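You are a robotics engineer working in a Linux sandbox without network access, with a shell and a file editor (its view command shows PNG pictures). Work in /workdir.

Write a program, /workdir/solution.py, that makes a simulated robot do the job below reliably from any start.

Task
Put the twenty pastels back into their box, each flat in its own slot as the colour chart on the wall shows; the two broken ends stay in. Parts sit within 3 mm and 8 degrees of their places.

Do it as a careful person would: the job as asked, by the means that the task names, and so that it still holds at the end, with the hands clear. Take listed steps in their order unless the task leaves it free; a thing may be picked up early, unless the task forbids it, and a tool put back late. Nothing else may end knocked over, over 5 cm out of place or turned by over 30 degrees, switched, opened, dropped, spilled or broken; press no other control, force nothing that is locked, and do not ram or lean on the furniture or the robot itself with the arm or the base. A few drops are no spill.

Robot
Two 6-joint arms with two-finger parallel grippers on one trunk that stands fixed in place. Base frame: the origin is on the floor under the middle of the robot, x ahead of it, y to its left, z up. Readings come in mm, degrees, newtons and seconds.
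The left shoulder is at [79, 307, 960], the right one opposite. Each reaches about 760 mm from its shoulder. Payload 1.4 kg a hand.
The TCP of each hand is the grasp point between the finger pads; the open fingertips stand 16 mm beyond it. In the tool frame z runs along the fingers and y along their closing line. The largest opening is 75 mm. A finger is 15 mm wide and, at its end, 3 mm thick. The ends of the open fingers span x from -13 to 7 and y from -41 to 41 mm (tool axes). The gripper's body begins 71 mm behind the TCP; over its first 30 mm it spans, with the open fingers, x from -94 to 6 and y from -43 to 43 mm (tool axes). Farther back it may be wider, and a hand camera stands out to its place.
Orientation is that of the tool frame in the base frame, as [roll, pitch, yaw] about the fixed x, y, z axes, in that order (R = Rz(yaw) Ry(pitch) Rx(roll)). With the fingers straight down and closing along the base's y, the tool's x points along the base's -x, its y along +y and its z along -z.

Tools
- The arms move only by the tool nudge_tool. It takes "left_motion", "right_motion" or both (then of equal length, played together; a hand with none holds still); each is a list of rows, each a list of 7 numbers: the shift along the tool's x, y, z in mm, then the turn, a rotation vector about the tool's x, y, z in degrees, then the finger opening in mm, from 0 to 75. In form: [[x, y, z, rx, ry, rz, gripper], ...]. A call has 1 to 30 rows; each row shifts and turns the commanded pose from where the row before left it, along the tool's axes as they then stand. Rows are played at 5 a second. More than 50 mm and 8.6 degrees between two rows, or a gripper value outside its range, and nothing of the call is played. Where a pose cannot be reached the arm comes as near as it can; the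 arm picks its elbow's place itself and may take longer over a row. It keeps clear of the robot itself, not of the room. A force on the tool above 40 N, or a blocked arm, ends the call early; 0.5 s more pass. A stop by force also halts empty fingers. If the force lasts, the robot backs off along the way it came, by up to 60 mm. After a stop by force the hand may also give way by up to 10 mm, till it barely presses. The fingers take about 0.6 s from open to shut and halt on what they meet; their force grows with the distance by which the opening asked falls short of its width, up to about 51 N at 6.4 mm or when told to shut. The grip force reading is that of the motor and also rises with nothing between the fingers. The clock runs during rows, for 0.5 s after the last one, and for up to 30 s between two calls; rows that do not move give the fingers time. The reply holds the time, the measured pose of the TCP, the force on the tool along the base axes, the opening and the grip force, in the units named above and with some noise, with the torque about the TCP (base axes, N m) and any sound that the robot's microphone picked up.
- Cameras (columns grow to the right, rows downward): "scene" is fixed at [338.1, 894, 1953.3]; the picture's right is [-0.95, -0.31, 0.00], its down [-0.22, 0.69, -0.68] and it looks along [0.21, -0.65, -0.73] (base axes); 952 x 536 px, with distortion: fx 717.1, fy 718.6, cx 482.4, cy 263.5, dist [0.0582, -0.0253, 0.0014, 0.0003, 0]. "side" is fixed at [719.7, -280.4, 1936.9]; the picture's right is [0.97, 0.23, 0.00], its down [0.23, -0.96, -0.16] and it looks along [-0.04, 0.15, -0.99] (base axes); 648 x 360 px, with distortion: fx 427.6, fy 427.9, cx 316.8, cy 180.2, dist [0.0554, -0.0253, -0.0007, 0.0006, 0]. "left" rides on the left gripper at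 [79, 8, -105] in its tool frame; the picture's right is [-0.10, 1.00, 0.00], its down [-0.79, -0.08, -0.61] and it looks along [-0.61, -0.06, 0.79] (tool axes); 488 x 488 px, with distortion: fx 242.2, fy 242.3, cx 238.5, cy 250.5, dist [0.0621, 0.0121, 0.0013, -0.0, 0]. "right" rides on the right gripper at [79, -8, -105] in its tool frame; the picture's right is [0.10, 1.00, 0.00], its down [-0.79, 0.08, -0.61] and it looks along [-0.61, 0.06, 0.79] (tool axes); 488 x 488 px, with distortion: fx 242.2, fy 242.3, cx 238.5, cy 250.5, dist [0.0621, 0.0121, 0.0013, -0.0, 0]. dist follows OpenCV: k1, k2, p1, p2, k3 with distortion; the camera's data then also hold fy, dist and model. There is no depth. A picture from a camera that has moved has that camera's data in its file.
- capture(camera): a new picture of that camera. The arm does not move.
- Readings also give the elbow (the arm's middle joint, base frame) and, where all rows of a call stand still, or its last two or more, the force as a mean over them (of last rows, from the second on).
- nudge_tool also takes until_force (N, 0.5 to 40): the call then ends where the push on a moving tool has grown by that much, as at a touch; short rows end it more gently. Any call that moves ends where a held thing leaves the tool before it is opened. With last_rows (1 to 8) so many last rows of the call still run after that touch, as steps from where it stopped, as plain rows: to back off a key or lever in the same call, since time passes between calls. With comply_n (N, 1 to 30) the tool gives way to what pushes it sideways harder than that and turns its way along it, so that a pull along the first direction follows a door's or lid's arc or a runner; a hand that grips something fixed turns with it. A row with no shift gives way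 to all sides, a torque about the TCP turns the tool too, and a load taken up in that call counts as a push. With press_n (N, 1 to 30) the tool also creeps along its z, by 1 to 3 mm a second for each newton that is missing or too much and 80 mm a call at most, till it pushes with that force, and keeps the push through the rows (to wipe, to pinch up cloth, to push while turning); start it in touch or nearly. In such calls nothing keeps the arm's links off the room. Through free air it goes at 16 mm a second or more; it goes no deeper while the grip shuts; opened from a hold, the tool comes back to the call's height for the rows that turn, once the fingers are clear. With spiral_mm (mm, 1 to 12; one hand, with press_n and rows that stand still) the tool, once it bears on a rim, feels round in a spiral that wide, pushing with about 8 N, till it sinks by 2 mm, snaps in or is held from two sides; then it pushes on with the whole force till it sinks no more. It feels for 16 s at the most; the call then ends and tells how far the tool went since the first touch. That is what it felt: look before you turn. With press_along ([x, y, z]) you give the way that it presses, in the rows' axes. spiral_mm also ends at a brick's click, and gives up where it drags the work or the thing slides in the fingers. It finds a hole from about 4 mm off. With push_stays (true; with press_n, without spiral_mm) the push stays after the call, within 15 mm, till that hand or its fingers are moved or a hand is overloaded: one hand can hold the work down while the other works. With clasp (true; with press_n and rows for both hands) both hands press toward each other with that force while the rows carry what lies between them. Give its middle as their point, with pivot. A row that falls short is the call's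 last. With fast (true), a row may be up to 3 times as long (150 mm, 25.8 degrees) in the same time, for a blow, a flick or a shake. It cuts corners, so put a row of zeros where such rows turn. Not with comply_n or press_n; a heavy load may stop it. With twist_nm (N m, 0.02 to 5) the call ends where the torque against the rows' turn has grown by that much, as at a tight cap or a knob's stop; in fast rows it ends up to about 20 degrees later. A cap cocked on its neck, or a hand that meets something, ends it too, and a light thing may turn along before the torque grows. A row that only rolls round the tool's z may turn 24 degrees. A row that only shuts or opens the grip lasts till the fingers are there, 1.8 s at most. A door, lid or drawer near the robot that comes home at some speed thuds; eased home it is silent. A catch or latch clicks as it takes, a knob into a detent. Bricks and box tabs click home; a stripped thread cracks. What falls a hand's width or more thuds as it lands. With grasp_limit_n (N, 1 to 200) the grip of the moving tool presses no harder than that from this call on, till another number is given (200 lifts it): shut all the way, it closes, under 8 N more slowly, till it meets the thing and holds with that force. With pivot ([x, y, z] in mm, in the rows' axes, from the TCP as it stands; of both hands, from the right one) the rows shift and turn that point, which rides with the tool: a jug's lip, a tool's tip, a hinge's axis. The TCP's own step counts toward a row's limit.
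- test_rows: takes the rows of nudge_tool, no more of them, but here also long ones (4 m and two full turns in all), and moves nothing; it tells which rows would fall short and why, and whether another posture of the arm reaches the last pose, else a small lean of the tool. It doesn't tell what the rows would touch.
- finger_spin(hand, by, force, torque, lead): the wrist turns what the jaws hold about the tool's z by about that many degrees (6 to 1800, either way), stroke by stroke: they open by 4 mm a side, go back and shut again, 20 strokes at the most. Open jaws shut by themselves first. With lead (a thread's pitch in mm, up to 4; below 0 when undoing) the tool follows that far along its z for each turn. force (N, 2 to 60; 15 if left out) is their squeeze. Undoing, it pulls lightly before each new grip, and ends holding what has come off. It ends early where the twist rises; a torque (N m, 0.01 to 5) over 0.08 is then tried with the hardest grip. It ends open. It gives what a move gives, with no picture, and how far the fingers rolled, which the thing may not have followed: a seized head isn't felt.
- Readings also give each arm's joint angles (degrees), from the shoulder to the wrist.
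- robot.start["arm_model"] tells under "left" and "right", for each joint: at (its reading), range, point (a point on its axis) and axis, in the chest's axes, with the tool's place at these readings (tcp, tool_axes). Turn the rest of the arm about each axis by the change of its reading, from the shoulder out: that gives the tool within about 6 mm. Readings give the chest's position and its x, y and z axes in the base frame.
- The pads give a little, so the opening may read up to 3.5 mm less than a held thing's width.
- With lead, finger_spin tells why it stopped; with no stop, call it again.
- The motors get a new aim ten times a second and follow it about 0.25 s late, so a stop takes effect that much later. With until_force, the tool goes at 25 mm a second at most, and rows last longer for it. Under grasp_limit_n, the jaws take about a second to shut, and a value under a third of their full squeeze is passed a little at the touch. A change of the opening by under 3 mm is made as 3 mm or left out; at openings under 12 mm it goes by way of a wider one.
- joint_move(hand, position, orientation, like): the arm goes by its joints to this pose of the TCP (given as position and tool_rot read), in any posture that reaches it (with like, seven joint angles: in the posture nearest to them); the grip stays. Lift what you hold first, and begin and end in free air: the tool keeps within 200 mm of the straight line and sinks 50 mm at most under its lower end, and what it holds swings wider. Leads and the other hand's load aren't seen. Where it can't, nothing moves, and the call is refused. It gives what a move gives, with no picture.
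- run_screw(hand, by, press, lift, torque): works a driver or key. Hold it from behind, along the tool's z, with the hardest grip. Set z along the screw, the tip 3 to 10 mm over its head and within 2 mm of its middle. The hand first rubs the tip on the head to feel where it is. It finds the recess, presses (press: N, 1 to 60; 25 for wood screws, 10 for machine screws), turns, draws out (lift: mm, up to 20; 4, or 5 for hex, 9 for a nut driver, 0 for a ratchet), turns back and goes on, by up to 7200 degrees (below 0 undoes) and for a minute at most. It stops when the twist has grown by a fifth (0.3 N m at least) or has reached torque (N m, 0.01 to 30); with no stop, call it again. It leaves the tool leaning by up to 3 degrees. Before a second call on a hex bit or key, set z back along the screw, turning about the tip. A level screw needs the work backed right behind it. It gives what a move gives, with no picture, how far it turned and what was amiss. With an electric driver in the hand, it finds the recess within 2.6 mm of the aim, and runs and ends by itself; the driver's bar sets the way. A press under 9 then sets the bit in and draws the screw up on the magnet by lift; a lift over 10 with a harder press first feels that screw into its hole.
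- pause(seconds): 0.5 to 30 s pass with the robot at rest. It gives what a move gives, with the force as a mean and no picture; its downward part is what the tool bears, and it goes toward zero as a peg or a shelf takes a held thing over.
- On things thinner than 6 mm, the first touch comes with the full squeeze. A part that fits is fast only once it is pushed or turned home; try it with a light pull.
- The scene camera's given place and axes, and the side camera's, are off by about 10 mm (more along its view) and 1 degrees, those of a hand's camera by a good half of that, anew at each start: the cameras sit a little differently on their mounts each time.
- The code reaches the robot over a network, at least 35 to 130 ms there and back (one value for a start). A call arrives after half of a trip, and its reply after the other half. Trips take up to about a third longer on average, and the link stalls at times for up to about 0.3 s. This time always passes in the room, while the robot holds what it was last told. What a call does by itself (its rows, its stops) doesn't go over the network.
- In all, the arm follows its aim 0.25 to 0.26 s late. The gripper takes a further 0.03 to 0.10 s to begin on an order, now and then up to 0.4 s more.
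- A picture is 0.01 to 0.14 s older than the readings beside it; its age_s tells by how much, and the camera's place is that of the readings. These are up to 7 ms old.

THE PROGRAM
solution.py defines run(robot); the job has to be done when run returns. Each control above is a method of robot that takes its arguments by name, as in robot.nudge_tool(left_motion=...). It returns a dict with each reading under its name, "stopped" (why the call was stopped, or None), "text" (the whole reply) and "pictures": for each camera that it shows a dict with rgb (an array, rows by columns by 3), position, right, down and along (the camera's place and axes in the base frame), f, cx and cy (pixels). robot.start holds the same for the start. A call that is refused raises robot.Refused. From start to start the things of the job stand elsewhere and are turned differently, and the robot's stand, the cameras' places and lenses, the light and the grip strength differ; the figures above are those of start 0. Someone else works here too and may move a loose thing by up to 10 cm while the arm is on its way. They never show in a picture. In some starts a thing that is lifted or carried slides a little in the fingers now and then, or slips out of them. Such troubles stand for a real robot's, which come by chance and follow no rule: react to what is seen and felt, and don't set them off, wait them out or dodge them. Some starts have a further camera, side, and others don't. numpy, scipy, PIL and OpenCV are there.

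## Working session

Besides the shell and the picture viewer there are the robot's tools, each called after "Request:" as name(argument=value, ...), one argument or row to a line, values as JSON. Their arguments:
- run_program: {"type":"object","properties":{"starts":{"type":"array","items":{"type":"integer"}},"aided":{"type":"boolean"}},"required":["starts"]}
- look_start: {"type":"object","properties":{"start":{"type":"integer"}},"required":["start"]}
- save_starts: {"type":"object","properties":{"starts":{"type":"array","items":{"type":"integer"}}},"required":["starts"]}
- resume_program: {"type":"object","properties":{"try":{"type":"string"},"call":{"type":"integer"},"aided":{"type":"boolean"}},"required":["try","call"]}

Start 0 reads:
time_s: 0.0
left_position: [296.9, 400.5, 972.0]
left_tool_rot: [179.8, -1.0, -179.5]
left_wrist_force: [-0.5, -0.1, 0.5]
left_torque: [-0.02, 0.03, 0.01]
left_gripper_width: 75.0
left_gripper_force: 0.1
left_joint angles: [-19.5, 6.5, 0.0, 99.6, 74.7, 90.6, -19.0]
left_elbow: [107.1, 317.1, 1222.0]
right_position: [319.7, -231.4, 974.3]
right_tool_rot: [179.4, 0.3, -179.9]
right_wrist_force: [-0.3, 0.2, -0.4]
right_torque: [0.03, -0.03, 0.02]
right_gripper_width: 75.0
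right_gripper_force: 0.2
right_joint angles: [12.5, 8.2, 0.0, 97.0, 74.4, 89.4, 12.3]
right_elbow: [116.0, -287.9, 1220.9]
chest position: [0.1, 0.1, 960.1]
chest axes: [[1.0, -0.0002, 0.0], [0.0002, 1.0, 0.0], [0.0, 0.0, 1.0]]
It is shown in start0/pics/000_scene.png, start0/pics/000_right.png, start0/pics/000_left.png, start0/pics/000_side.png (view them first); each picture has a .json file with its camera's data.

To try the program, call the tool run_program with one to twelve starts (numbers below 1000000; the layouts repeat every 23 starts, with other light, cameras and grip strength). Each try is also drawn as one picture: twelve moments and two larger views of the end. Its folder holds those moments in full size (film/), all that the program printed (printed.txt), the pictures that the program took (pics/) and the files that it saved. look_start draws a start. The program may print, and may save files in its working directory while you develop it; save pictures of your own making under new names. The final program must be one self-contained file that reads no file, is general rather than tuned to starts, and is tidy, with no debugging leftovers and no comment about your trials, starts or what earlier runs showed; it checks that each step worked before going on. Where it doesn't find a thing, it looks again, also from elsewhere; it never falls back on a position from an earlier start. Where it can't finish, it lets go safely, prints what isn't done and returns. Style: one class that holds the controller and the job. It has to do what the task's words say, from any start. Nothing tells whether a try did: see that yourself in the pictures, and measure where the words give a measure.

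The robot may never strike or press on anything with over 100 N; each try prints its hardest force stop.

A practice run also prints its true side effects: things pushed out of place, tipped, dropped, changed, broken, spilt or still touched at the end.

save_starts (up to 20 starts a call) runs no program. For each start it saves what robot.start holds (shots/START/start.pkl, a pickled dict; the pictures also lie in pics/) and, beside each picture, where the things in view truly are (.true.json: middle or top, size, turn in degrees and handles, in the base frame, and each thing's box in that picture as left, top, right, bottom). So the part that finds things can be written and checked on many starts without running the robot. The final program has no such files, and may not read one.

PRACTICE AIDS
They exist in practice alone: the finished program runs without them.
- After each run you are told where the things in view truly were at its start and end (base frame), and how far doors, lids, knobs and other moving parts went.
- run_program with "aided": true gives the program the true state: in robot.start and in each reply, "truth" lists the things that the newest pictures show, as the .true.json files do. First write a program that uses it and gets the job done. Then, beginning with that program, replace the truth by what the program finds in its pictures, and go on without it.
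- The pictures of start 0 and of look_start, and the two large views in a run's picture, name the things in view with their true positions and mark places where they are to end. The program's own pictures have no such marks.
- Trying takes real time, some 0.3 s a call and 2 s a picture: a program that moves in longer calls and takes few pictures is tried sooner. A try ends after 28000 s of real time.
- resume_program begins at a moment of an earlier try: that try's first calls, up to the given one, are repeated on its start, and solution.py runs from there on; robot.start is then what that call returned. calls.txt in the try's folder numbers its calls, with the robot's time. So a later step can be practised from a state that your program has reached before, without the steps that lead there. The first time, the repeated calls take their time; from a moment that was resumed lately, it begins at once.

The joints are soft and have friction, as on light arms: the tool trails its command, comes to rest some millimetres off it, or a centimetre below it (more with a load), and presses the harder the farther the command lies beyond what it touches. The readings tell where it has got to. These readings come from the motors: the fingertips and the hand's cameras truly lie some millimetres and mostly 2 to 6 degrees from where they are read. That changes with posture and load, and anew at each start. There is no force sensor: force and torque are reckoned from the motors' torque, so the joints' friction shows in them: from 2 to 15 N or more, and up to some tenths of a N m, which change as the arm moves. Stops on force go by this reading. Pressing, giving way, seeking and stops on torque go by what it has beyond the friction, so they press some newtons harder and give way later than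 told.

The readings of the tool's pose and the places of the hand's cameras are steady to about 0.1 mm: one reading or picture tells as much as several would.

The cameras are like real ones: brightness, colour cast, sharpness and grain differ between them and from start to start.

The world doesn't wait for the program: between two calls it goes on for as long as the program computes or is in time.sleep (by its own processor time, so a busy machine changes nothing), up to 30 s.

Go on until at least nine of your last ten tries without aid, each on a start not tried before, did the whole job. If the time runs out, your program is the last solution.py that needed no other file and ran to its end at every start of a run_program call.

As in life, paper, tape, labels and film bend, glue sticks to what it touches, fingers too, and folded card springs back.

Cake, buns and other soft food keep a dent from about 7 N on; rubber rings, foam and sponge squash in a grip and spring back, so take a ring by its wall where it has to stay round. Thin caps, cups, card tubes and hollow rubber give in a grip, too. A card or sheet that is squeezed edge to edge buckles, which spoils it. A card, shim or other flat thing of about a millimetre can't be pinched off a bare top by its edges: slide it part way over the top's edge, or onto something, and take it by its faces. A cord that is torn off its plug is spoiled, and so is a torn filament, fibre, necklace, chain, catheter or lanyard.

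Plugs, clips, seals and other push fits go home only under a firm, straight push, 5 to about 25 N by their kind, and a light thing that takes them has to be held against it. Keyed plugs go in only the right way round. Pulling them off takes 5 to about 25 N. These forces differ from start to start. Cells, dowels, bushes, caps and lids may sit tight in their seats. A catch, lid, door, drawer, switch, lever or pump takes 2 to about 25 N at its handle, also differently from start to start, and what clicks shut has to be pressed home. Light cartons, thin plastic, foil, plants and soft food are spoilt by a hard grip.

```bash
cd /workdir; ls -laR . | head -50; for f in start0/pics/*.json; do echo $f; cat $f; echo; done; nproc; free -g; python3 -c "import cv2, scipy, numpy, sys; print(cv2.__version__, scipy.__version__, numpy.__version__, sys.version)"; pip list 2>/dev/null
```

```text
.:
total 16
drwxr-xr-x  4 agent agent 4096 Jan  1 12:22 .
drwxr-xr-x 22 root  root  4096 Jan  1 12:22 ..
drwxr-xr-x  2 agent agent 4096 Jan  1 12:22 pics
drwxr-xr-x  3 agent agent 4096 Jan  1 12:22 start0

./pics:
total 8
drwxr-xr-x 2 agent agent 4096 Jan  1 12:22 .
drwxr-xr-x 4 agent agent 4096 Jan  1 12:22 ..

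./start0:
total 12
drwxr-xr-x 3 agent agent 4096 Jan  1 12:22 .
drwxr-xr-x 4 agent agent 4096 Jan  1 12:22 ..
drwxr-xr-x 2 agent agent 4096 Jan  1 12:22 pics

./start0/pics:
total 1804
drwxr-xr-x 2 agent agent   4096 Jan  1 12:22 .
drwxr-xr-x 3 agent agent   4096 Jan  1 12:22 ..
-rw-r--r-- 1 agent agent    272 Jan  1  1970 000_left.json
-rw-r--r-- 1 agent agent 300267 Jan  1  1970 000_left.png
-rw-r--r-- 1 agent agent    269 Jan  1  1970 000_right.json
-rw-r--r-- 1 agent agent 381375 Jan  1  1970 000_right.png
-rw-r--r-- 1 agent agent    275 Jan  1  1970 000_scene.json
-rw-r--r-- 1 agent agent 755837 Jan  1  1970 000_scene.png
-rw-r--r-- 1 agent agent    275 Jan  1  1970 000_side.json
-rw-r--r-- 1 agent agent 375172 Jan  1  1970 000_side.png
start0/pics/000_left.json
{"position": [218.3, 407.1, 1078.5], "right": [0.0897, 0.9959, 0.0022], "down": [0.7983, -0.0733, 0.5979], "along": [0.5956, -0.0519, -0.8016], "f": 242.2, "cx": 238.5, "cy": 250.5, "fy": 242.3, "dist": [0.0621, 0.0121, 0.0013, -0.0, 0], "model": "radial", "age_s": 0.025}
start0/pics/000_right.json
{"position": [240.5, -240.5, 1078.6], "right": [-0.0995, 0.995, 0.0103], "down": [0.784, 0.072, 0.6166], "along": [0.6128, 0.0694, -0.7872], "f": 242.2, "cx": 238.5, "cy": 250.5, "fy": 242.3, "dist": [0.0621, 0.0121, 0.0013, -0.0, 0], "model": "radial", "age_s": 0.044}
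start0/pics/000_scene.json
{"position": [338.1, 894.0, 1953.3], "right": [-0.9522, -0.3055, 0.0], "down": [-0.2228, 0.6942, -0.6844], "along": [0.2091, -0.6517, -0.7291], "f": 717.1, "cx": 482.4, "cy": 263.5, "fy": 718.6, "dist": [0.0582, -0.0253, 0.0014, 0.0003, 0], "model": "radial", "age_s": 0.062}
start0/pics/000_side.json
{"position": [719.7, -280.4, 1936.9], "right": [0.9722, 0.2343, 0.0], "down": [0.2313, -0.9599, -0.1586], "along": [-0.0371, 0.1541, -0.9873], "f": 427.6, "cx": 316.8, "cy": 180.2, "fy": 427.9, "dist": [0.0554, -0.0253, -0.0007, 0.0006, 0], "model": "radial", "age_s": 0.084}
2
               total        used        free      shared  buff/cache   available
Mem:               3           0           3           0           0           3
Swap:              0           0           0
4.12.0 1.16.1 2.3.5 3.13.15 (main, Aug  5 2026, 12:25:43) [GCC 15.3.0]
```

View /workdir/start0/pics/000_scene.png

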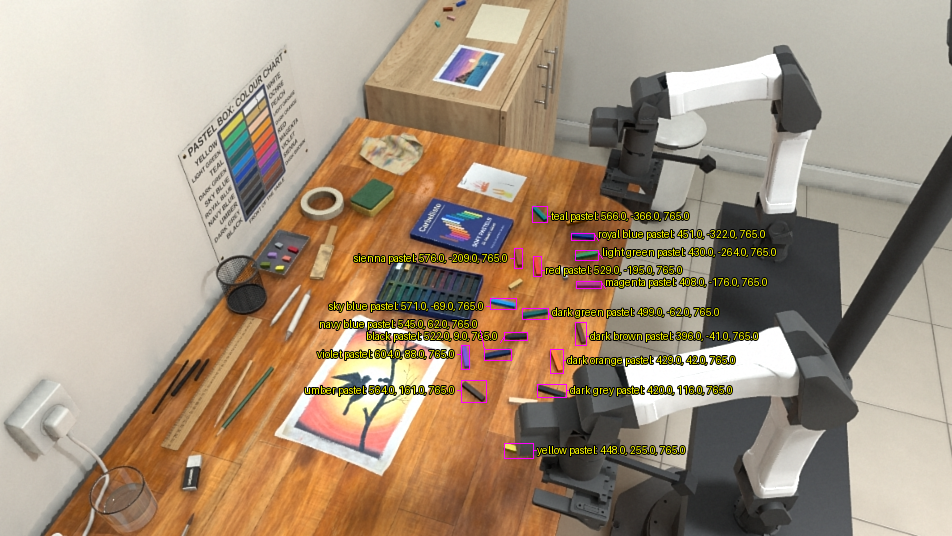

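View /workdir/start0/pics/000_right.png

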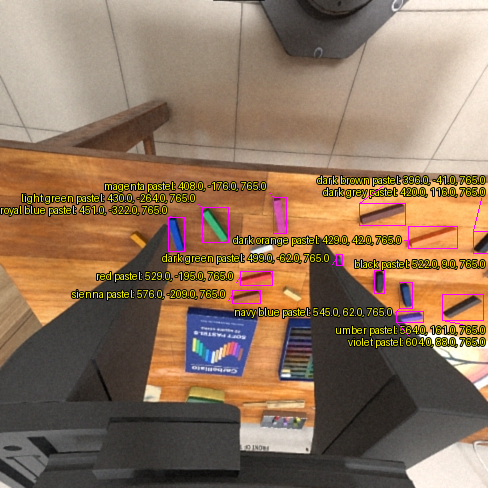

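View /workdir/start0/pics/000_left.png

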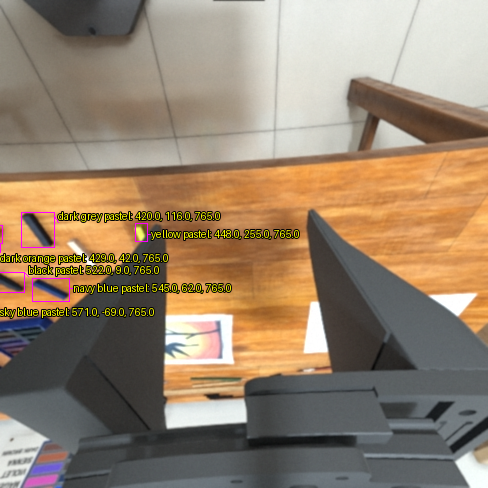

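View /workdir/start0/pics/000_side.png

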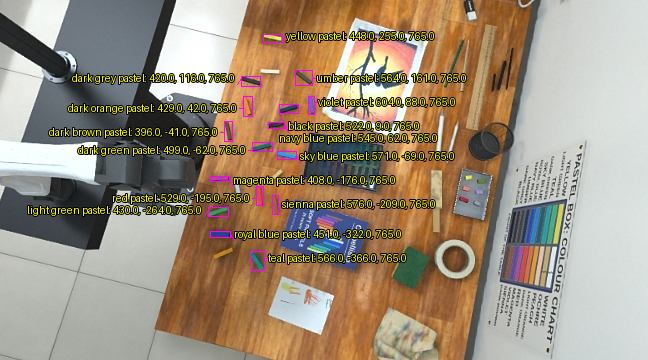

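Request:
save_starts(
  starts=[0,1,2,3,4,5,6,7,8,9,10,11],
)

```text
shots/0: start.pkl, pics/000_scene.true.json, pics/000_right.true.json, pics/000_left.true.json, pics/000_side.true.json
shots/1: start.pkl, pics/000_scene.true.json, pics/000_right.true.json, pics/000_left.true.json, pics/000_side.true.json
shots/2: start.pkl, pics/000_scene.true.json, pics/000_right.true.json, pics/000_left.true.json, pics/000_side.true.json
shots/3: start.pkl, pics/000_scene.true.json, pics/000_right.true.json, pics/000_left.true.json, pics/000_side.true.json
shots/4: start.pkl, pics/000_scene.true.json, pics/000_right.true.json, pics/000_left.true.json, pics/000_side.true.json
shots/5: start.pkl, pics/000_scene.true.json, pics/000_right.true.json, pics/000_left.true.json, pics/000_side.true.json
shots/6: start.pkl, pics/000_scene.true.json, pics/000_right.true.json, pics/000_left.true.json, pics/000_side.true.json
shots/7: start.pkl, pics/000_scene.true.json, pics/000_right.true.json, pics/000_left.true.json, pics/000_side.true.json
shots/8: start.pkl, pics/000_scene.true.json, pics/000_right.true.json, pics/000_left.true.json, pics/000_side.true.json
shots/9: start.pkl, pics/000_scene.true.json, pics/000_right.true.json, pics/000_left.true.json, pics/000_side.true.json
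shots/10: start.pkl, pics/000_scene.true.json, pics/000_right.true.json, pics/000_left.true.json, pics/000_side.true.json
shots/11: start.pkl, pics/000_scene.true.json, pics/000_right.true.json, pics/000_left.true.json, pics/000_side.true.json
```

```bash
cd /workdir; ls -R shots/0 shots/1; cat shots/0/pics/000_scene.true.json; python3 -c "
import pickle
s=pickle.load(open('shots/0/start.pkl','rb'))
for k,v in s.items():
    if k=='pictures':
        for c,p in v.items(): print(c,{a:(b.shape if hasattr(b,'shape') and a=='rgb' else b) for a,b in p.items()})
    else: print(k,repr(v))
"
```

```text
shots/0:
pics
start.pkl

shots/0/pics:
000_left.json
000_left.png
000_left.true.json
000_right.json
000_right.png
000_right.true.json
000_scene.json
000_scene.png
000_scene.true.json
000_side.json
000_side.png
000_side.true.json

shots/1:
pics
start.pkl

shots/1/pics:
000_left.json
000_left.png
000_left.true.json
000_right.json
000_right.png
000_right.true.json
000_scene.json
000_scene.png
000_scene.true.json
000_side.json
000_side.png
000_side.true.json
{"time_s": 0.0, "things": [{"name": "black pastel", "centre": [522.0, 9.0, 765.0], "size": [46.0, 10.0, 10.0], "yaw": 21.0, "tilt": 0, "foot_top_z": [760.0, 770.0], "box": [504, 332, 527, 340]}, {"name": "dark grey pastel", "centre": [420.0, 116.0, 765.0], "size": [53.0, 10.0, 10.0], "yaw": 177.0, "tilt": 0, "foot_top_z": [760.0, 770.0], "box": [537, 384, 566, 397]}, {"name": "umber pastel", "centre": [564.0, 161.0, 765.0], "size": [53.0, 10.0, 10.0], "yaw": 155.0, "tilt": 0, "foot_top_z": [760.0, 770.0], "box": [461, 380, 486, 402]}, {"name": "navy blue pastel", "centre": [545.0, 62.0, 765.0], "size": [54.0, 10.0, 10.0], "yaw": -149.0, "tilt": 0, "foot_top_z": [760.0, 770.0], "box": [484, 349, 511, 360]}, {"name": "royal blue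 pastel", "centre": [451.0, -322.0, 765.0], "size": [53.0, 10.0, 10.0], "yaw": 9.0, "tilt": 0, "foot_top_z": [760.0, 770.0], "box": [571, 233, 594, 240]}, {"name": "sky blue pastel", "centre": [571.0, -69.0, 765.0], "size": [54.0, 10.0, 10.0], "yaw": -178.0, "tilt": 0, "foot_top_z": [760.0, 770.0], "box": [490, 298, 516, 309]}, {"name": "dark green pastel", "centre": [499.0, -62.0, 765.0], "size": [55.0, 10.0, 10.0], "yaw": -151.0, "tilt": 0, "foot_top_z": [760.0, 770.0], "box": [522, 308, 548, 319]}, {"name": "teal pastel", "centre": [566.0, -366.0, 765.0], "size": [52.0, 10.0, 10.0], "yaw": 138.0, "tilt": 0, "foot_top_z": [760.0, 770.0], "box": [532, 206, 547, 222]}, {"name": "light green pastel", "centre": [430.0, -264.0, 765.0], "size": [53.0, 10.0, 10.0], "yaw": -147.0, "tilt": 0, "foot_top_z": [760.0, 770.0], "box": [575, 250, 598, 260]}, {"name": "yellow pastel", "centre": [448.0, 255.0, 765.0], "size": [54.0, 10.0, 10.0], "yaw": 1.0, "tilt": 0, "foot_top_z": [760.0, 770.0], "box": [504, 443, 533, 458]}, {"name": "dark brown pastel", "centre": [396.0, -41.0, 765.0], "size": [51.0, 10.0, 10.0], "yaw": 116.0, "tilt": 0, "foot_top_z": [760.0, 770.0], "box": [575, 322, 586, 345]}, {"name": "sienna pastel", "centre": [576.0, -209.0, 765.0], "size": [51.0, 10.0, 10.0], "yaw": 114.0, "tilt": 0, "foot_top_z": [760.0, 770.0], "box": [514, 248, 522, 268]}, {"name": "violet pastel", "centre": [604.0, 88.0, 765.0], "size": [51.0, 10.0, 10.0], "yaw": 115.0, "tilt": 0, "foot_top_z": [760.0, 770.0], "box": [461, 345, 469, 369]}, {"name": "magenta pastel", "centre": [408.0, -176.0, 765.0], "size": [51.0, 10.0, 10.0], "yaw": -162.0, "tilt": 0, "foot_top_z": [760.0, 770.0], "box": [576, 281, 601, 288]}, {"name": "red pastel", "centre": [529.0, -195.0, 765.0], "size": [53.0, 10.0, 10.0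], "yaw": 112.0, "tilt": 0, "foot_top_z": [760.0, 770.0], "box": [533, 256, 541, 276]}, {"name": "dark orange pastel", "centre": [429.0, 42.0, 765.0], "size": [52.0, 10.0, 10.0], "yaw": 121.0, "tilt": 0, "foot_top_z": [760.0, 770.0], "box": [550, 349, 563, 373]}]}stopped None
text 'time_s: 0.0\nleft_position: [296.9, 400.5, 972.0]\nleft_tool_rot: [179.8, -1.0, -179.5]\nleft_wrist_force: [-0.5, -0.1, 0.5]\nleft_torque: [-0.02, 0.03, 0.01]\nleft_gripper_width: 75.0\nleft_gripper_force: 0.1\nleft_joint angles: [-19.5, 6.5, 0.0, 99.6, 74.7, 90.6, -19.0]\nleft_elbow: [107.1, 317.1, 1222.0]\nright_position: [319.7, -231.4, 974.3]\nright_tool_rot: [179.4, 0.3, -179.9]\nright_wrist_force: [-0.3, 0.2, -0.4]\nright_torque: [0.03, -0.03, 0.02]\nright_gripper_width: 75.0\nright_gripper_force: 0.2\nright_joint angles: [12.5, 8.2, 0.0, 97.0, 74.4, 89.4, 12.3]\nright_elbow: [116.0, -287.9, 1220.9]\nchest position: [0.1, 0.1, 960.1]\nchest axes: [[1.0, -0.0002, 0.0], [0.0002, 1.0, 0.0], [0.0, 0.0, 1.0]]'
time_s 0.0
left_position [296.9, 400.5, 972.0]
left_tool_rot [179.8, -1.0, -179.5]
left_wrist_force [-0.5, -0.1, 0.5]
left_torque [-0.02, 0.03, 0.01]
left_gripper_width 75.0
left_gripper_force 0.1
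left_joint angles [-19.5, 6.5, 0.0, 99.6, 74.7, 90.6, -19.0]
left_elbow [107.1, 317.1, 1222.0]
right_position [319.7, -231.4, 974.3]
right_tool_rot [179.4, 0.3, -179.9]
right_wrist_force [-0.3, 0.2, -0.4]
right_torque [0.03, -0.03, 0.02]
right_gripper_width 75.0
right_gripper_force 0.2
right_joint angles [12.5, 8.2, 0.0, 97.0, 74.4, 89.4, 12.3]
right_elbow [116.0, -287.9, 1220.9]
chest position [0.1, 0.1, 960.1]
chest axes [[1.0, -0.0002, 0.0], [0.0002, 1.0, 0.0], [0.0, 0.0, 1.0]]
scene {'position': array([ 338.1,  894. , 1953.3]), 'right': array([-0.9522, -0.3055,  0.    ]), 'down': array([-0.2228,  0.6942, -0.6844]), 'along': array([ 0.2091, -0.6517, -0.7291]), 'f': 717.1, 'cx': 482.4, 'cy': 263.5, 'fy': 718.6, 'dist': array([ 0.0582, -0.0253,  0.0014,  0.0003,  0.    ]), 'model': 'radial', 'age_s': 0.062, 'rgb': (536, 952, 3)}
right {'position': array([ 240.5, -240.5, 1078.6]), 'right': array([-0.0995,  0.995 ,  0.0103]), 'down': array([0.784 , 0.072 , 0.6166]), 'along': array([ 0.6128,  0.0694, -0.7872]), 'f': 242.2, 'cx': 238.5, 'cy': 250.5, 'fy': 242.3, 'dist': array([ 0.0621,  0.0121,  0.0013, -0.    ,  0.    ]), 'model': 'radial', 'age_s': 0.044, 'rgb': (488, 488, 3)}
left {'position': array([ 218.3,  407.1, 1078.5]), 'right': array([0.0897, 0.9959, 0.0022]), 'down': array([ 0.7983, -0.0733,  0.5979]), 'along': array([ 0.5956, -0.0519, -0.8016]), 'f': 242.2, 'cx': 238.5, 'cy': 250.5, 'fy': 242.3, 'dist': array([ 0.0621,  0.0121,  0.0013, -0.    ,  0.    ]), 'model': 'radial', 'age_s': 0.025, 'rgb': (488, 488, 3)}
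side {'position': array([ 719.7, -280.4, 1936.9]), 'right': array([0.9722, 0.2343, 0.    ]), 'down': array([ 0.2313, -0.9599, -0.1586]), 'along': array([-0.0371,  0.1541, -0.9873]), 'f': 427.6, 'cx': 316.8, 'cy': 180.2, 'fy': 427.9, 'dist': array([ 0.0554, -0.0253, -0.0007,  0.0006,  0.    ]), 'model': 'radial', 'age_s': 0.084, 'rgb': (360, 648, 3)}
arm_model {'left': {'at': [-19.48, 6.53, 0.0, 99.63, 74.72, 90.55, -18.96], 'range': [[-148.0, 173.0], [-88.0, 118.0], [0.0, 0.0], [2.0, 175.0], [-88.0, 88.0], [2.0, 178.0], [-118.0, 118.0]], 'point': [[60.0, 300.0, -40.9], [78.9, 306.6, 0.0], [78.9, 306.6, 0.0], [107.2, 316.7, 262.3], [344.8, 400.7, 251.7], [380.9, 413.5, 177.2], [343.1, 400.5, 142.5]], 'axis': [[0.0, 0.0, -1.0], [-0.3334, 0.9428, 0.0], [0.0, 0.0, 0.0], [-0.3334, 0.9428, 0.0], [-0.3334, 0.9428, 0.0], [0.9427, 0.3334, -0.0152], [0.0176, -0.004, 0.9998]], 'slides': [False, False, False, False, False, False, False], 'tcp': [296.8, 400.6, 12.3], 'tool_axes': [[-0.9998, -0.009, 0.0175], [-0.0089, 1.0, 0.0042], [-0.0176, 0.004, -0.9998]]}, 'right': {'at': [12.47, 8.22, 0.0, 97.0, 74.36, 89.45, 12.31], 'range': [[-148.0, 173.0], [-88.0, 118.0], [0.0, 0.0], [2.0, 175.0], [-88.0, 88.0], [2.0, 178.0], [-118.0, 118.0]], 'point': [[60.0, -300.0, -40.9], [79.5, -295.7, 0.0], [79.5, -295.7, 0.0], [116.4, -287.5, 261.3], [362.6, -233.1, 254.9], [401.7, -224.4, 181.2], [363.3, -232.6, 145.6]], 'axis': [[0.0, 0.0, 1.0], [-0.2159, 0.9764, 0.0], [0.0, 0.0, 0.0], [-0.2159, 0.9764, 0.0], [-0.2159, 0.9764, 0.0], [-0.9764, -0.2159, -0.0073], [0.0051, 0.011, -0.9999]], 'slides': [False, False, False, False, False, False, False], 'tcp': [320.0, -231.3, 14.4], 'tool_axes': [[-1.0, -0.0028, -0.0051], [-0.0028, 0.9999, 0.011], [0.0051, 0.011, -0.9999]]}}
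```

Request:
save_starts(
  starts=[12,13,14,15,16,17,18,19,20,21,22],
)

```text
shots/12: start.pkl, pics/000_scene.true.json, pics/000_right.true.json, pics/000_left.true.json, pics/000_side.true.json
shots/13: start.pkl, pics/000_scene.true.json, pics/000_right.true.json, pics/000_left.true.json, pics/000_side.true.json
shots/14: start.pkl, pics/000_scene.true.json, pics/000_right.true.json, pics/000_left.true.json, pics/000_side.true.json
shots/15: start.pkl, pics/000_scene.true.json, pics/000_right.true.json, pics/000_left.true.json, pics/000_side.true.json
shots/16: start.pkl, pics/000_scene.true.json, pics/000_right.true.json, pics/000_left.true.json, pics/000_side.true.json
shots/17: start.pkl, pics/000_scene.true.json, pics/000_right.true.json, pics/000_left.true.json, pics/000_side.true.json
shots/18: start.pkl, pics/000_scene.true.json, pics/000_right.true.json, pics/000_left.true.json, pics/000_side.true.json
shots/19: start.pkl, pics/000_scene.true.json, pics/000_right.true.json, pics/000_left.true.json, pics/000_side.true.json
shots/20: start.pkl, pics/000_scene.true.json, pics/000_right.true.json, pics/000_left.true.json, pics/000_side.true.json
shots/21: start.pkl, pics/000_scene.true.json, pics/000_right.true.json, pics/000_left.true.json, pics/000_side.true.json
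shots/22: start.pkl, pics/000_scene.true.json, pics/000_right.true.json, pics/000_left.true.json, pics/000_side.true.json
```

```bash
cd /workdir; mkdir -p v; cat > summ.py <<'E'
import json,glob,pickle,numpy as np
for s in range(23):
    th={}
    cams=[]
    for f in sorted(glob.glob(f'shots/{s}/pics/*.true.json')):
        cams.append(f.split('_')[-1].split('.')[0])
        for t in json.load(open(f))['things']: th[t['name']]=t
    st=pickle.load(open(f'shots/{s}/start.pkl','rb'))
    P=np.array([t['centre'] for t in th.values()])
    L=[t['size'][0] for t in th.values()]
    print(s,cams,len(th),P.min(0),P.max(0),min(L),max(L),set(tuple(t['size'][1:]) for t in th.values()),np.round(st['scene']['position']),st['scene']['rgb'].shape,st['left']['rgb'].shape,st['left']['f'],st['left_position'],st['right_position'])
    if s==0: print(list(th))
names=set()
for f in glob.glob('shots/*/pics/*.true.json'):
    for t in json.load(open(f))['things']: names.add(t['name'])
print(sorted(names),len(names))
E
python3 summ.py
python3 -c "
from PIL import Image
im=Image.open('shots/0/pics/000_scene.png'); im.crop((150,20,680,480)).resize((1590,1380),Image.LANCZOS).save('v/a.png')"
```

```text
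Traceback (most recent call last):
  File "/workdir/summ.py", line 11, in <module>
    print(s,cams,len(th),P.min(0),P.max(0),min(L),max(L),set(tuple(t['size'][1:]) for t in th.values()),np.round(st['scene']['position']),st['scene']['rgb'].shape,st['left']['rgb'].shape,st['left']['f'],st['left_position'],st['right_position'])
                                                                                                                 ~~^^^^^^^^^
KeyError: 'scene'
```

View /workdir/v/a.png

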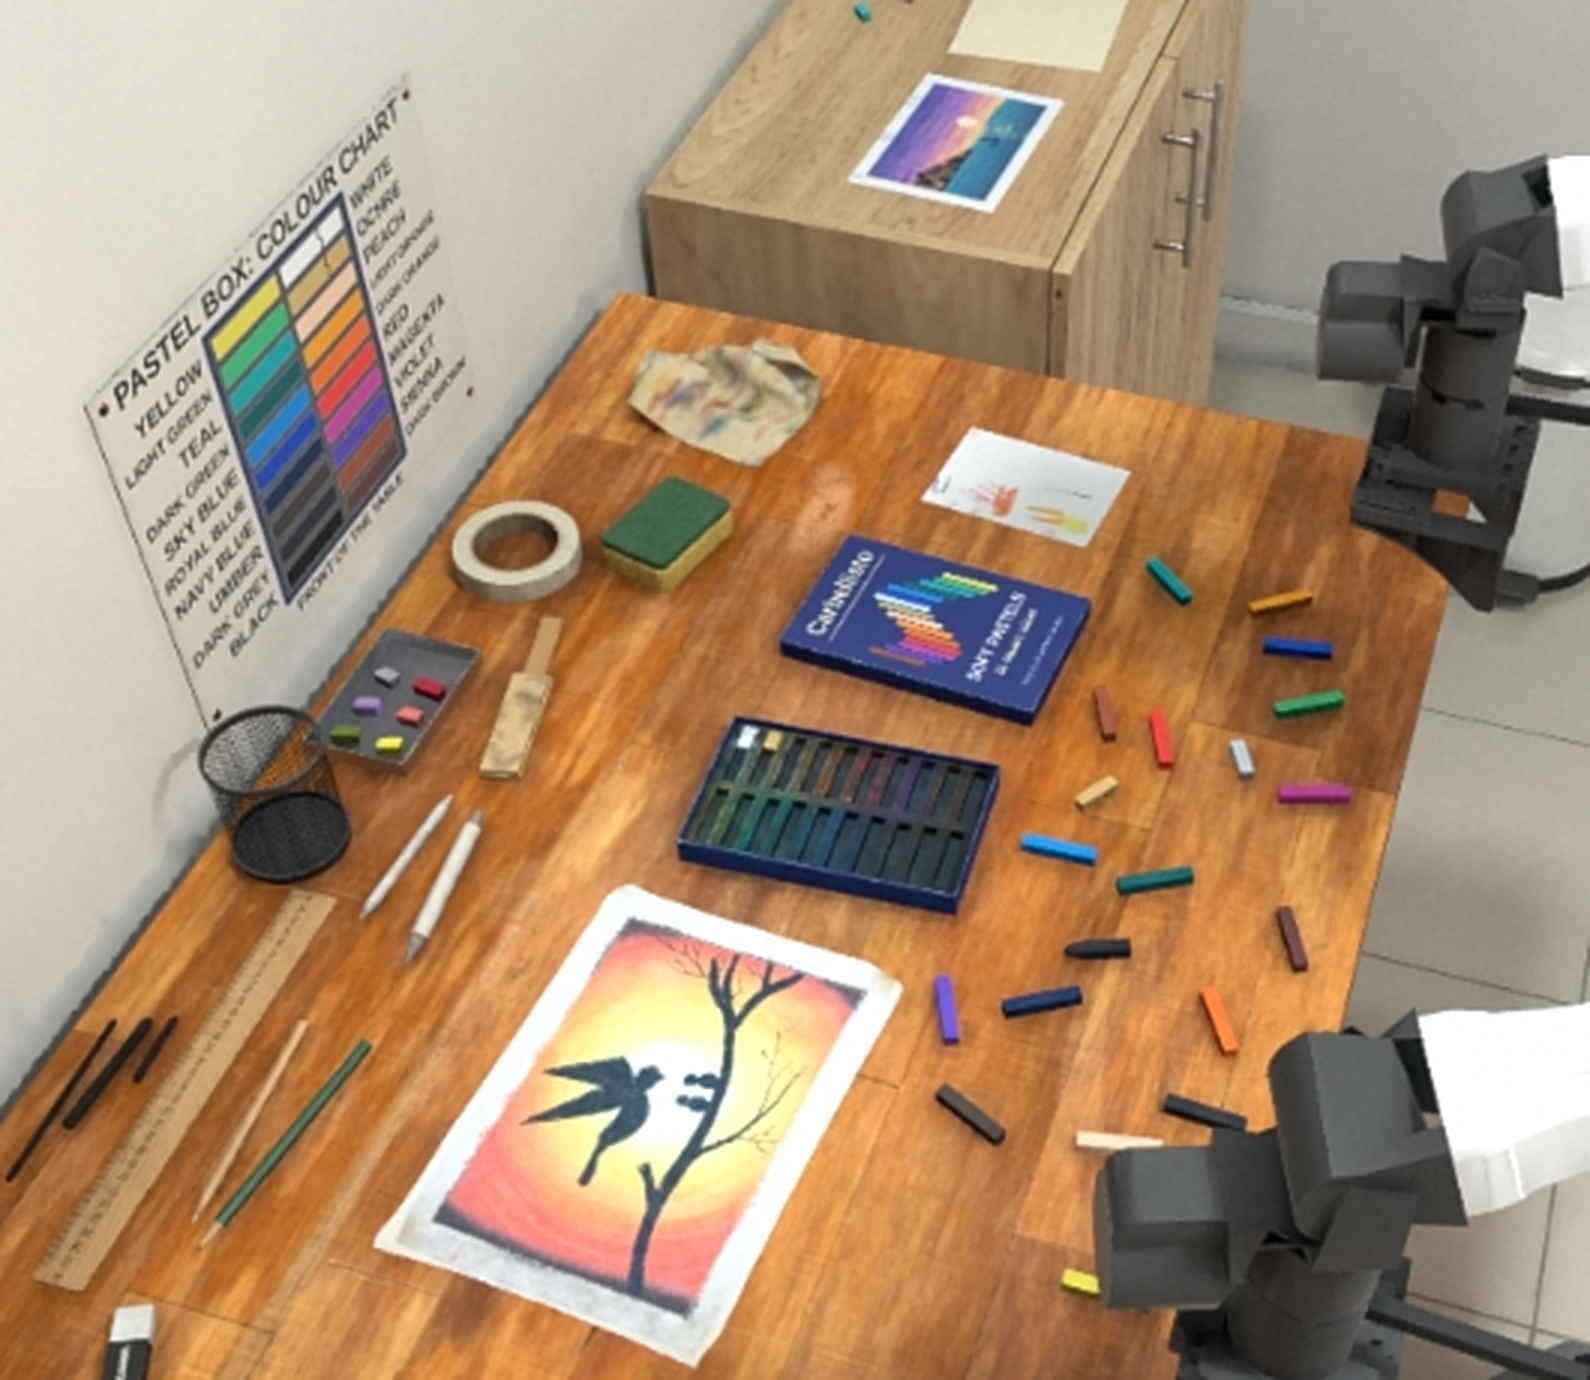

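```bash
cd /workdir; sed -i "s/st\['scene'\]/st['pictures']['scene']/g; s/st\['left'\]/st['pictures']['left']/g" summ.py; python3 summ.py
python3 -c "
from PIL import Image
for k in range(4):
    M=Image.new('RGB',(952*2,536*3))
    for i in range(6):
        s=k*6+i
        if s<23: M.paste(Image.open(f'shots/{s}/pics/000_scene.png'),((i%2)*952,(i//2)*536))
    M.save(f'v/m{k}.png')
"
```

```text
0 ['left', 'right', 'scene', 'side'] 16 [ 396. -366.  765.] [604. 255. 765.] 46.0 55.0 {(10.0, 10.0)} [ 338.  894. 1953.] (536, 952, 3) (488, 488, 3) 242.2 [296.9, 400.5, 972.0] [319.7, -231.4, 974.3]
['black pastel', 'dark grey pastel', 'umber pastel', 'navy blue pastel', 'royal blue pastel', 'sky blue pastel', 'dark green pastel', 'teal pastel', 'light green pastel', 'yellow pastel', 'dark brown pastel', 'sienna pastel', 'violet pastel', 'magenta pastel', 'red pastel', 'dark orange pastel']
1 ['left', 'right', 'scene', 'side'] 16 [ 385. -364.  765.] [587. 285. 765.] 46.0 55.0 {(10.0, 10.0)} [  577. -1060.  1852.] (536, 952, 3) (488, 488, 3) 242.2 [291.6, 415.3, 972.2] [310.7, -243.0, 1015.0]
2 ['left', 'right', 'scene', 'side'] 16 [ 356. -337.  765.] [545. 330. 765.] 46.0 55.0 {(10.0, 10.0)} [ 341.  734. 1605.] (536, 952, 3) (488, 488, 3) 242.2 [260.5, 86.0, 1028.7] [287.6, -170.1, 1030.9]
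3 ['left', 'right', 'scene', 'side'] 16 [ 357. -385.  765.] [529. 234. 765.] 46.0 55.0 {(10.0, 10.0)} [ 638. -885. 1536.] (536, 952, 3) (488, 488, 3) 242.2 [281.9, 430.4, 972.2] [354.3, -248.7, 975.0]
4 ['left', 'right', 'scene', 'side'] 16 [ 353. -341.  765.] [538. 284. 765.] 46.0 55.0 {(10.0, 10.0)} [ 441. 1106. 1632.] (536, 952, 3) (488, 488, 3) 242.2 [260.4, 77.1, 1006.4] [335.5, -206.5, 974.4]
5 ['left', 'right', 'scene', 'side'] 16 [ 341. -273.  765.] [534. 375. 765.] 46.0 55.0 {(10.0, 10.0)} [ 609.  662. 1740.] (536, 952, 3) (488, 488, 3) 242.2 [309.6, 122.2, 1002.5] [341.2, -198.2, 974.4]
6 ['left', 'right', 'scene', 'side'] 16 [ 353. -384.  765.] [541. 156. 765.] 46.0 55.0 {(10.0, 10.0)} [ 606.  693. 1685.] (536, 952, 3) (488, 488, 3) 242.2 [301.2, 394.8, 972.5] [330.8, -285.7, 974.2]
7 ['left', 'right', 'scene', 'side'] 16 [ 359. -435.  765.] [545. 165. 765.] 46.0 55.0 {(10.0, 10.0)} [  513. -1046.  1886.] (536, 952, 3) (488, 488, 3) 242.2 [291.3, 416.6, 974.7] [281.0, -178.8, 996.0]
8 ['left', 'right', 'scene', 'side'] 16 [ 370. -328.  765.] [543. 269. 765.] 46.0 55.0 {(10.0, 10.0)} [ 617. -841. 1483.] (536, 952, 3) (488, 488, 3) 242.2 [287.8, 422.2, 969.9] [277.0, -185.6, 1011.2]
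9 ['left', 'right', 'scene', 'side'] 16 [ 398. -388.  765.] [604. 237. 765.] 46.0 55.0 {(10.0, 10.0)} [ 292.  490. 1797.] (536, 952, 3) (488, 488, 3) 242.2 [261.8, 462.1, 1009.4] [303.9, -132.6, 975.2]
10 ['left', 'right', 'scene', 'side'] 16 [ 306. -290.  765.] [503. 314. 765.] 46.0 55.0 {(10.0, 10.0)} [ 512.  864. 1399.] (536, 952, 3) (488, 488, 3) 242.2 [307.0, 124.9, 974.6] [308.3, -125.3, 974.8]
11 ['left', 'right', 'scene', 'side'] 16 [ 344. -377.  765.] [554. 286. 765.] 46.0 55.0 {(10.0, 10.0)} [ 498. -871. 1508.] (536, 952, 3) (488, 488, 3) 242.2 [321.7, 97.6, 975.1] [276.5, -185.6, 1032.1]
12 ['left', 'right', 'scene', 'side'] 16 [ 393. -485.  765.] [596. 159. 765.] 46.0 55.0 {(10.0, 10.0)} [ 706. -930. 1584.] (536, 952, 3) (488, 488, 3) 242.2 [303.3, 390.3, 971.9] [295.7, -260.9, 1032.7]
13 ['left', 'right', 'scene', 'side'] 16 [ 375. -333.  765.] [540. 326. 765.] 46.0 55.0 {(10.0, 10.0)} [  483. -1140.  1663.] (536, 952, 3) (488, 488, 3) 242.2 [262.9, 81.4, 1000.3] [285.3, -171.7, 1027.5]
14 ['left', 'right', 'scene', 'side'] 16 [ 391. -335.  765.] [602. 282. 765.] 46.0 55.0 {(10.0, 10.0)} [ 524.  661. 1682.] (536, 952, 3) (488, 488, 3) 242.2 [308.7, 130.3, 974.6] [338.4, -202.7, 974.3]
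15 ['left', 'right', 'scene', 'side'] 16 [ 336. -284.  765.] [552. 377. 765.] 46.0 55.0 {(10.0, 10.0)} [ 388.  803. 1598.] (536, 952, 3) (488, 488, 3) 242.2 [308.5, 123.1, 975.2] [298.8, -143.6, 974.9]
16 ['left', 'right', 'scene', 'side'] 16 [ 303. -434.  765.] [503. 223. 765.] 46.0 55.0 {(10.0, 10.0)} [ 459.  538. 1708.] (536, 952, 3) (488, 488, 3) 242.2 [269.9, 46.4, 975.8] [318.4, -277.2, 974.0]
17 ['left', 'right', 'scene', 'side'] 16 [ 298. -282.  765.] [494. 358. 765.] 46.0 55.0 {(10.0, 10.0)} [ 496. -819. 1490.] (536, 952, 3) (488, 488, 3) 242.2 [317.8, 96.5, 975.3] [293.6, -157.0, 1004.2]
18 ['left', 'right', 'scene', 'side'] 16 [ 407. -332.  765.] [588. 169. 765.] 46.0 55.0 {(10.0, 10.0)} [ 523. -845. 1493.] (536, 952, 3) (488, 488, 3) 242.2 [284.3, 430.6, 970.8] [317.7, -235.2, 1029.3]
19 ['left', 'right', 'scene', 'side'] 16 [ 388. -416.  765.] [598. 198. 765.] 46.0 55.0 {(10.0, 10.0)} [ 618. -719. 1699.] (536, 952, 3) (488, 488, 3) 242.2 [290.9, 421.5, 971.8] [313.4, -239.4, 1004.1]
20 ['left', 'right', 'scene', 'side'] 16 [ 389. -324.  765.] [605. 276. 765.] 46.0 55.0 {(10.0, 10.0)} [ 599.  592. 1756.] (536, 952, 3) (488, 488, 3) 242.2 [298.0, 146.2, 974.4] [305.1, -132.2, 1014.9]
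21 ['left', 'right', 'scene', 'side'] 16 [ 351. -471.  765.] [533. 146. 765.] 46.0 55.0 {(10.0, 10.0)} [  529. -1278.  1646.] (536, 952, 3) (488, 488, 3) 242.2 [303.8, 386.7, 972.0] [338.2, -322.5, 974.7]
22 ['left', 'right', 'scene', 'side'] 16 [ 357. -288.  765.] [548. 370. 765.] 46.0 55.0 {(10.0, 10.0)} [ 478. -820. 1436.] (536, 952, 3) (488, 488, 3) 242.2 [258.0, 83.8, 1024.6] [293.7, -158.2, 974.2]
['black pastel', 'dark brown pastel', 'dark green pastel', 'dark grey pastel', 'dark orange pastel', 'light green pastel', 'magenta pastel', 'navy blue pastel', 'red pastel', 'royal blue pastel', 'sienna pastel', 'sky blue pastel', 'teal pastel', 'umber pastel', 'violet pastel', 'yellow pastel'] 16
```

View /workdir/v/m0.png

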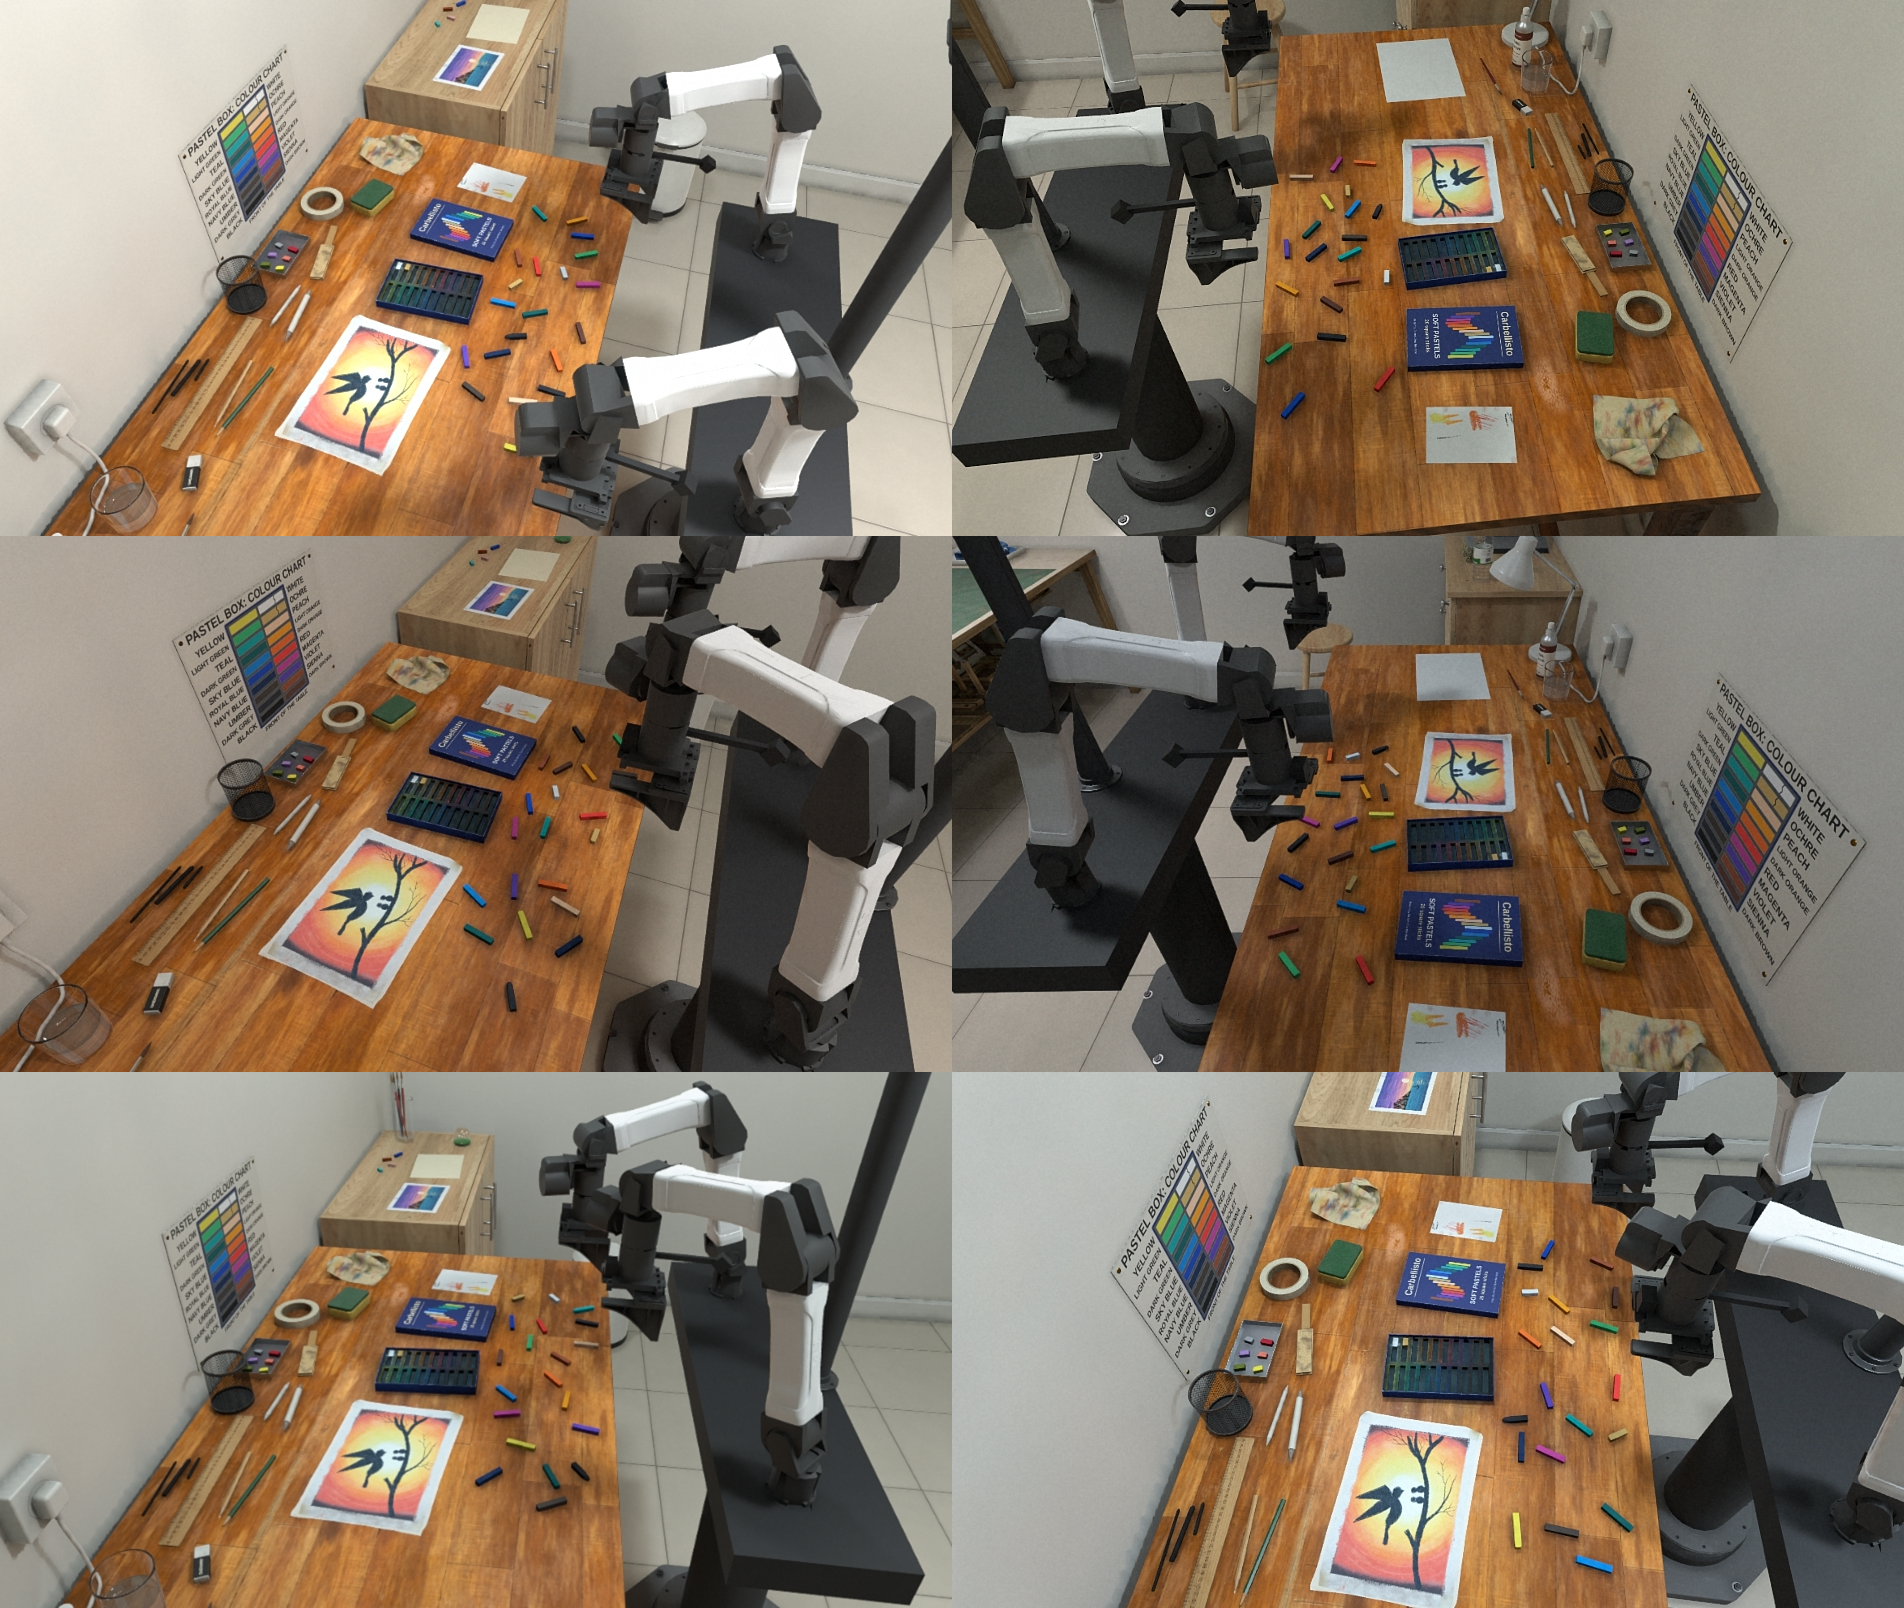

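```bash
cd /workdir; python3 -c "
from PIL import Image
M=Image.new('RGB',(476*4,268*5))
for i,s in enumerate(range(6,23)):
    M.paste(Image.open(f'shots/{s}/pics/000_scene.png').resize((476,268),Image.LANCZOS),((i%4)*476,(i//4)*268))
M.save('v/a.png')
"; cat shots/0/pics/000_right.true.json | head -c 600; for s in 0 1 2 3; do for c in left right side scene; do python3 -c "
import json;print($s,'$c',[t['name'][:-7] for t in json.load(open('shots/$s/pics/000_$c.true.json'))['things']])"; done; done
```

```text
{"time_s": 0.0, "things": [{"name": "black pastel", "centre": [522.0, 9.0, 765.0], "size": [46.0, 10.0, 10.0], "yaw": 21.0, "tilt": 0, "foot_top_z": [760.0, 770.0], "box": [374, 270, 384, 293]}, {"name": "dark grey pastel", "centre": [420.0, 116.0, 765.0], "size": [53.0, 10.0, 10.0], "yaw": 177.0, "tilt": 0, "foot_top_z": [760.0, 770.0], "box": [473, 231, 490, 253]}, {"name": "umber pastel", "centre": [564.0, 161.0, 765.0], "size": [53.0, 10.0, 10.0], "yaw": 155.0, "tilt": 0, "foot_top_z": [760.0, 770.0], "box": [442, 294, 483, 320]}, {"name": "navy blue pastel", "centre": [545.0, 62.0, 765.0]0 left ['black', 'dark grey', 'umber', 'navy blue', 'royal blue', 'sky blue', 'dark green', 'teal', 'light green', 'yellow', 'dark brown', 'sienna', 'violet', 'magenta', 'red', 'dark orange']
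0 right ['black', 'dark grey', 'umber', 'navy blue', 'royal blue', 'sky blue', 'dark green', 'teal', 'light green', 'yellow', 'dark brown', 'sienna', 'violet', 'magenta', 'red', 'dark orange']
0 side ['black', 'dark grey', 'umber', 'navy blue', 'royal blue', 'sky blue', 'dark green', 'teal', 'light green', 'yellow', 'dark brown', 'sienna', 'violet', 'magenta', 'red', 'dark orange']
0 scene ['black', 'dark grey', 'umber', 'navy blue', 'royal blue', 'sky blue', 'dark green', 'teal', 'light green', 'yellow', 'dark brown', 'sienna', 'violet', 'magenta', 'red', 'dark orange']
1 left ['black', 'dark grey', 'umber', 'navy blue', 'royal blue', 'sky blue', 'dark green', 'teal', 'light green', 'yellow', 'dark brown', 'sienna', 'violet', 'magenta', 'red', 'dark orange']
1 right ['black', 'dark grey', 'umber', 'navy blue', 'royal blue', 'sky blue', 'dark green', 'teal', 'light green', 'yellow', 'dark brown', 'sienna', 'violet', 'magenta', 'red', 'dark orange']
1 side ['black', 'dark grey', 'umber', 'navy blue', 'royal blue', 'sky blue', 'dark green', 'teal', 'light green', 'yellow', 'dark brown', 'sienna', 'violet', 'magenta', 'red', 'dark orange']
1 scene ['black', 'dark grey', 'umber', 'navy blue', 'royal blue', 'sky blue', 'dark green', 'teal', 'light green', 'yellow', 'dark brown', 'sienna', 'violet', 'magenta', 'red', 'dark orange']
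2 left ['black', 'dark grey', 'umber', 'navy blue', 'royal blue', 'sky blue', 'dark green', 'teal', 'light green', 'yellow', 'dark brown', 'sienna', 'violet', 'magenta', 'red', 'dark orange']
2 right ['black', 'dark grey', 'umber', 'navy blue', 'royal blue', 'sky blue', 'dark green', 'teal', 'light green', 'yellow', 'dark brown', 'sienna', 'violet', 'magenta', 'red', 'dark orange']
2 side ['black', 'dark grey', 'umber', 'navy blue', 'royal blue', 'sky blue', 'dark green', 'teal', 'light green', 'yellow', 'dark brown', 'sienna', 'violet', 'magenta', 'red', 'dark orange']
2 scene ['black', 'dark grey', 'umber', 'navy blue', 'royal blue', 'sky blue', 'dark green', 'teal', 'light green', 'yellow', 'dark brown', 'sienna', 'violet', 'magenta', 'red', 'dark orange']
3 left ['black', 'dark grey', 'umber', 'navy blue', 'royal blue', 'sky blue', 'dark green', 'teal', 'light green', 'yellow', 'dark brown', 'sienna', 'violet', 'magenta', 'red', 'dark orange']
3 right ['black', 'dark grey', 'umber', 'navy blue', 'royal blue', 'sky blue', 'dark green', 'teal', 'light green', 'yellow', 'dark brown', 'sienna', 'violet', 'magenta', 'red', 'dark orange']
3 side ['black', 'dark grey', 'umber', 'navy blue', 'royal blue', 'sky blue', 'dark green', 'teal', 'light green', 'yellow', 'dark brown', 'sienna', 'violet', 'magenta', 'red', 'dark orange']
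3 scene ['black', 'dark grey', 'umber', 'navy blue', 'royal blue', 'sky blue', 'dark green', 'teal', 'light green', 'yellow', 'dark brown', 'sienna', 'violet', 'magenta', 'red', 'dark orange']
```

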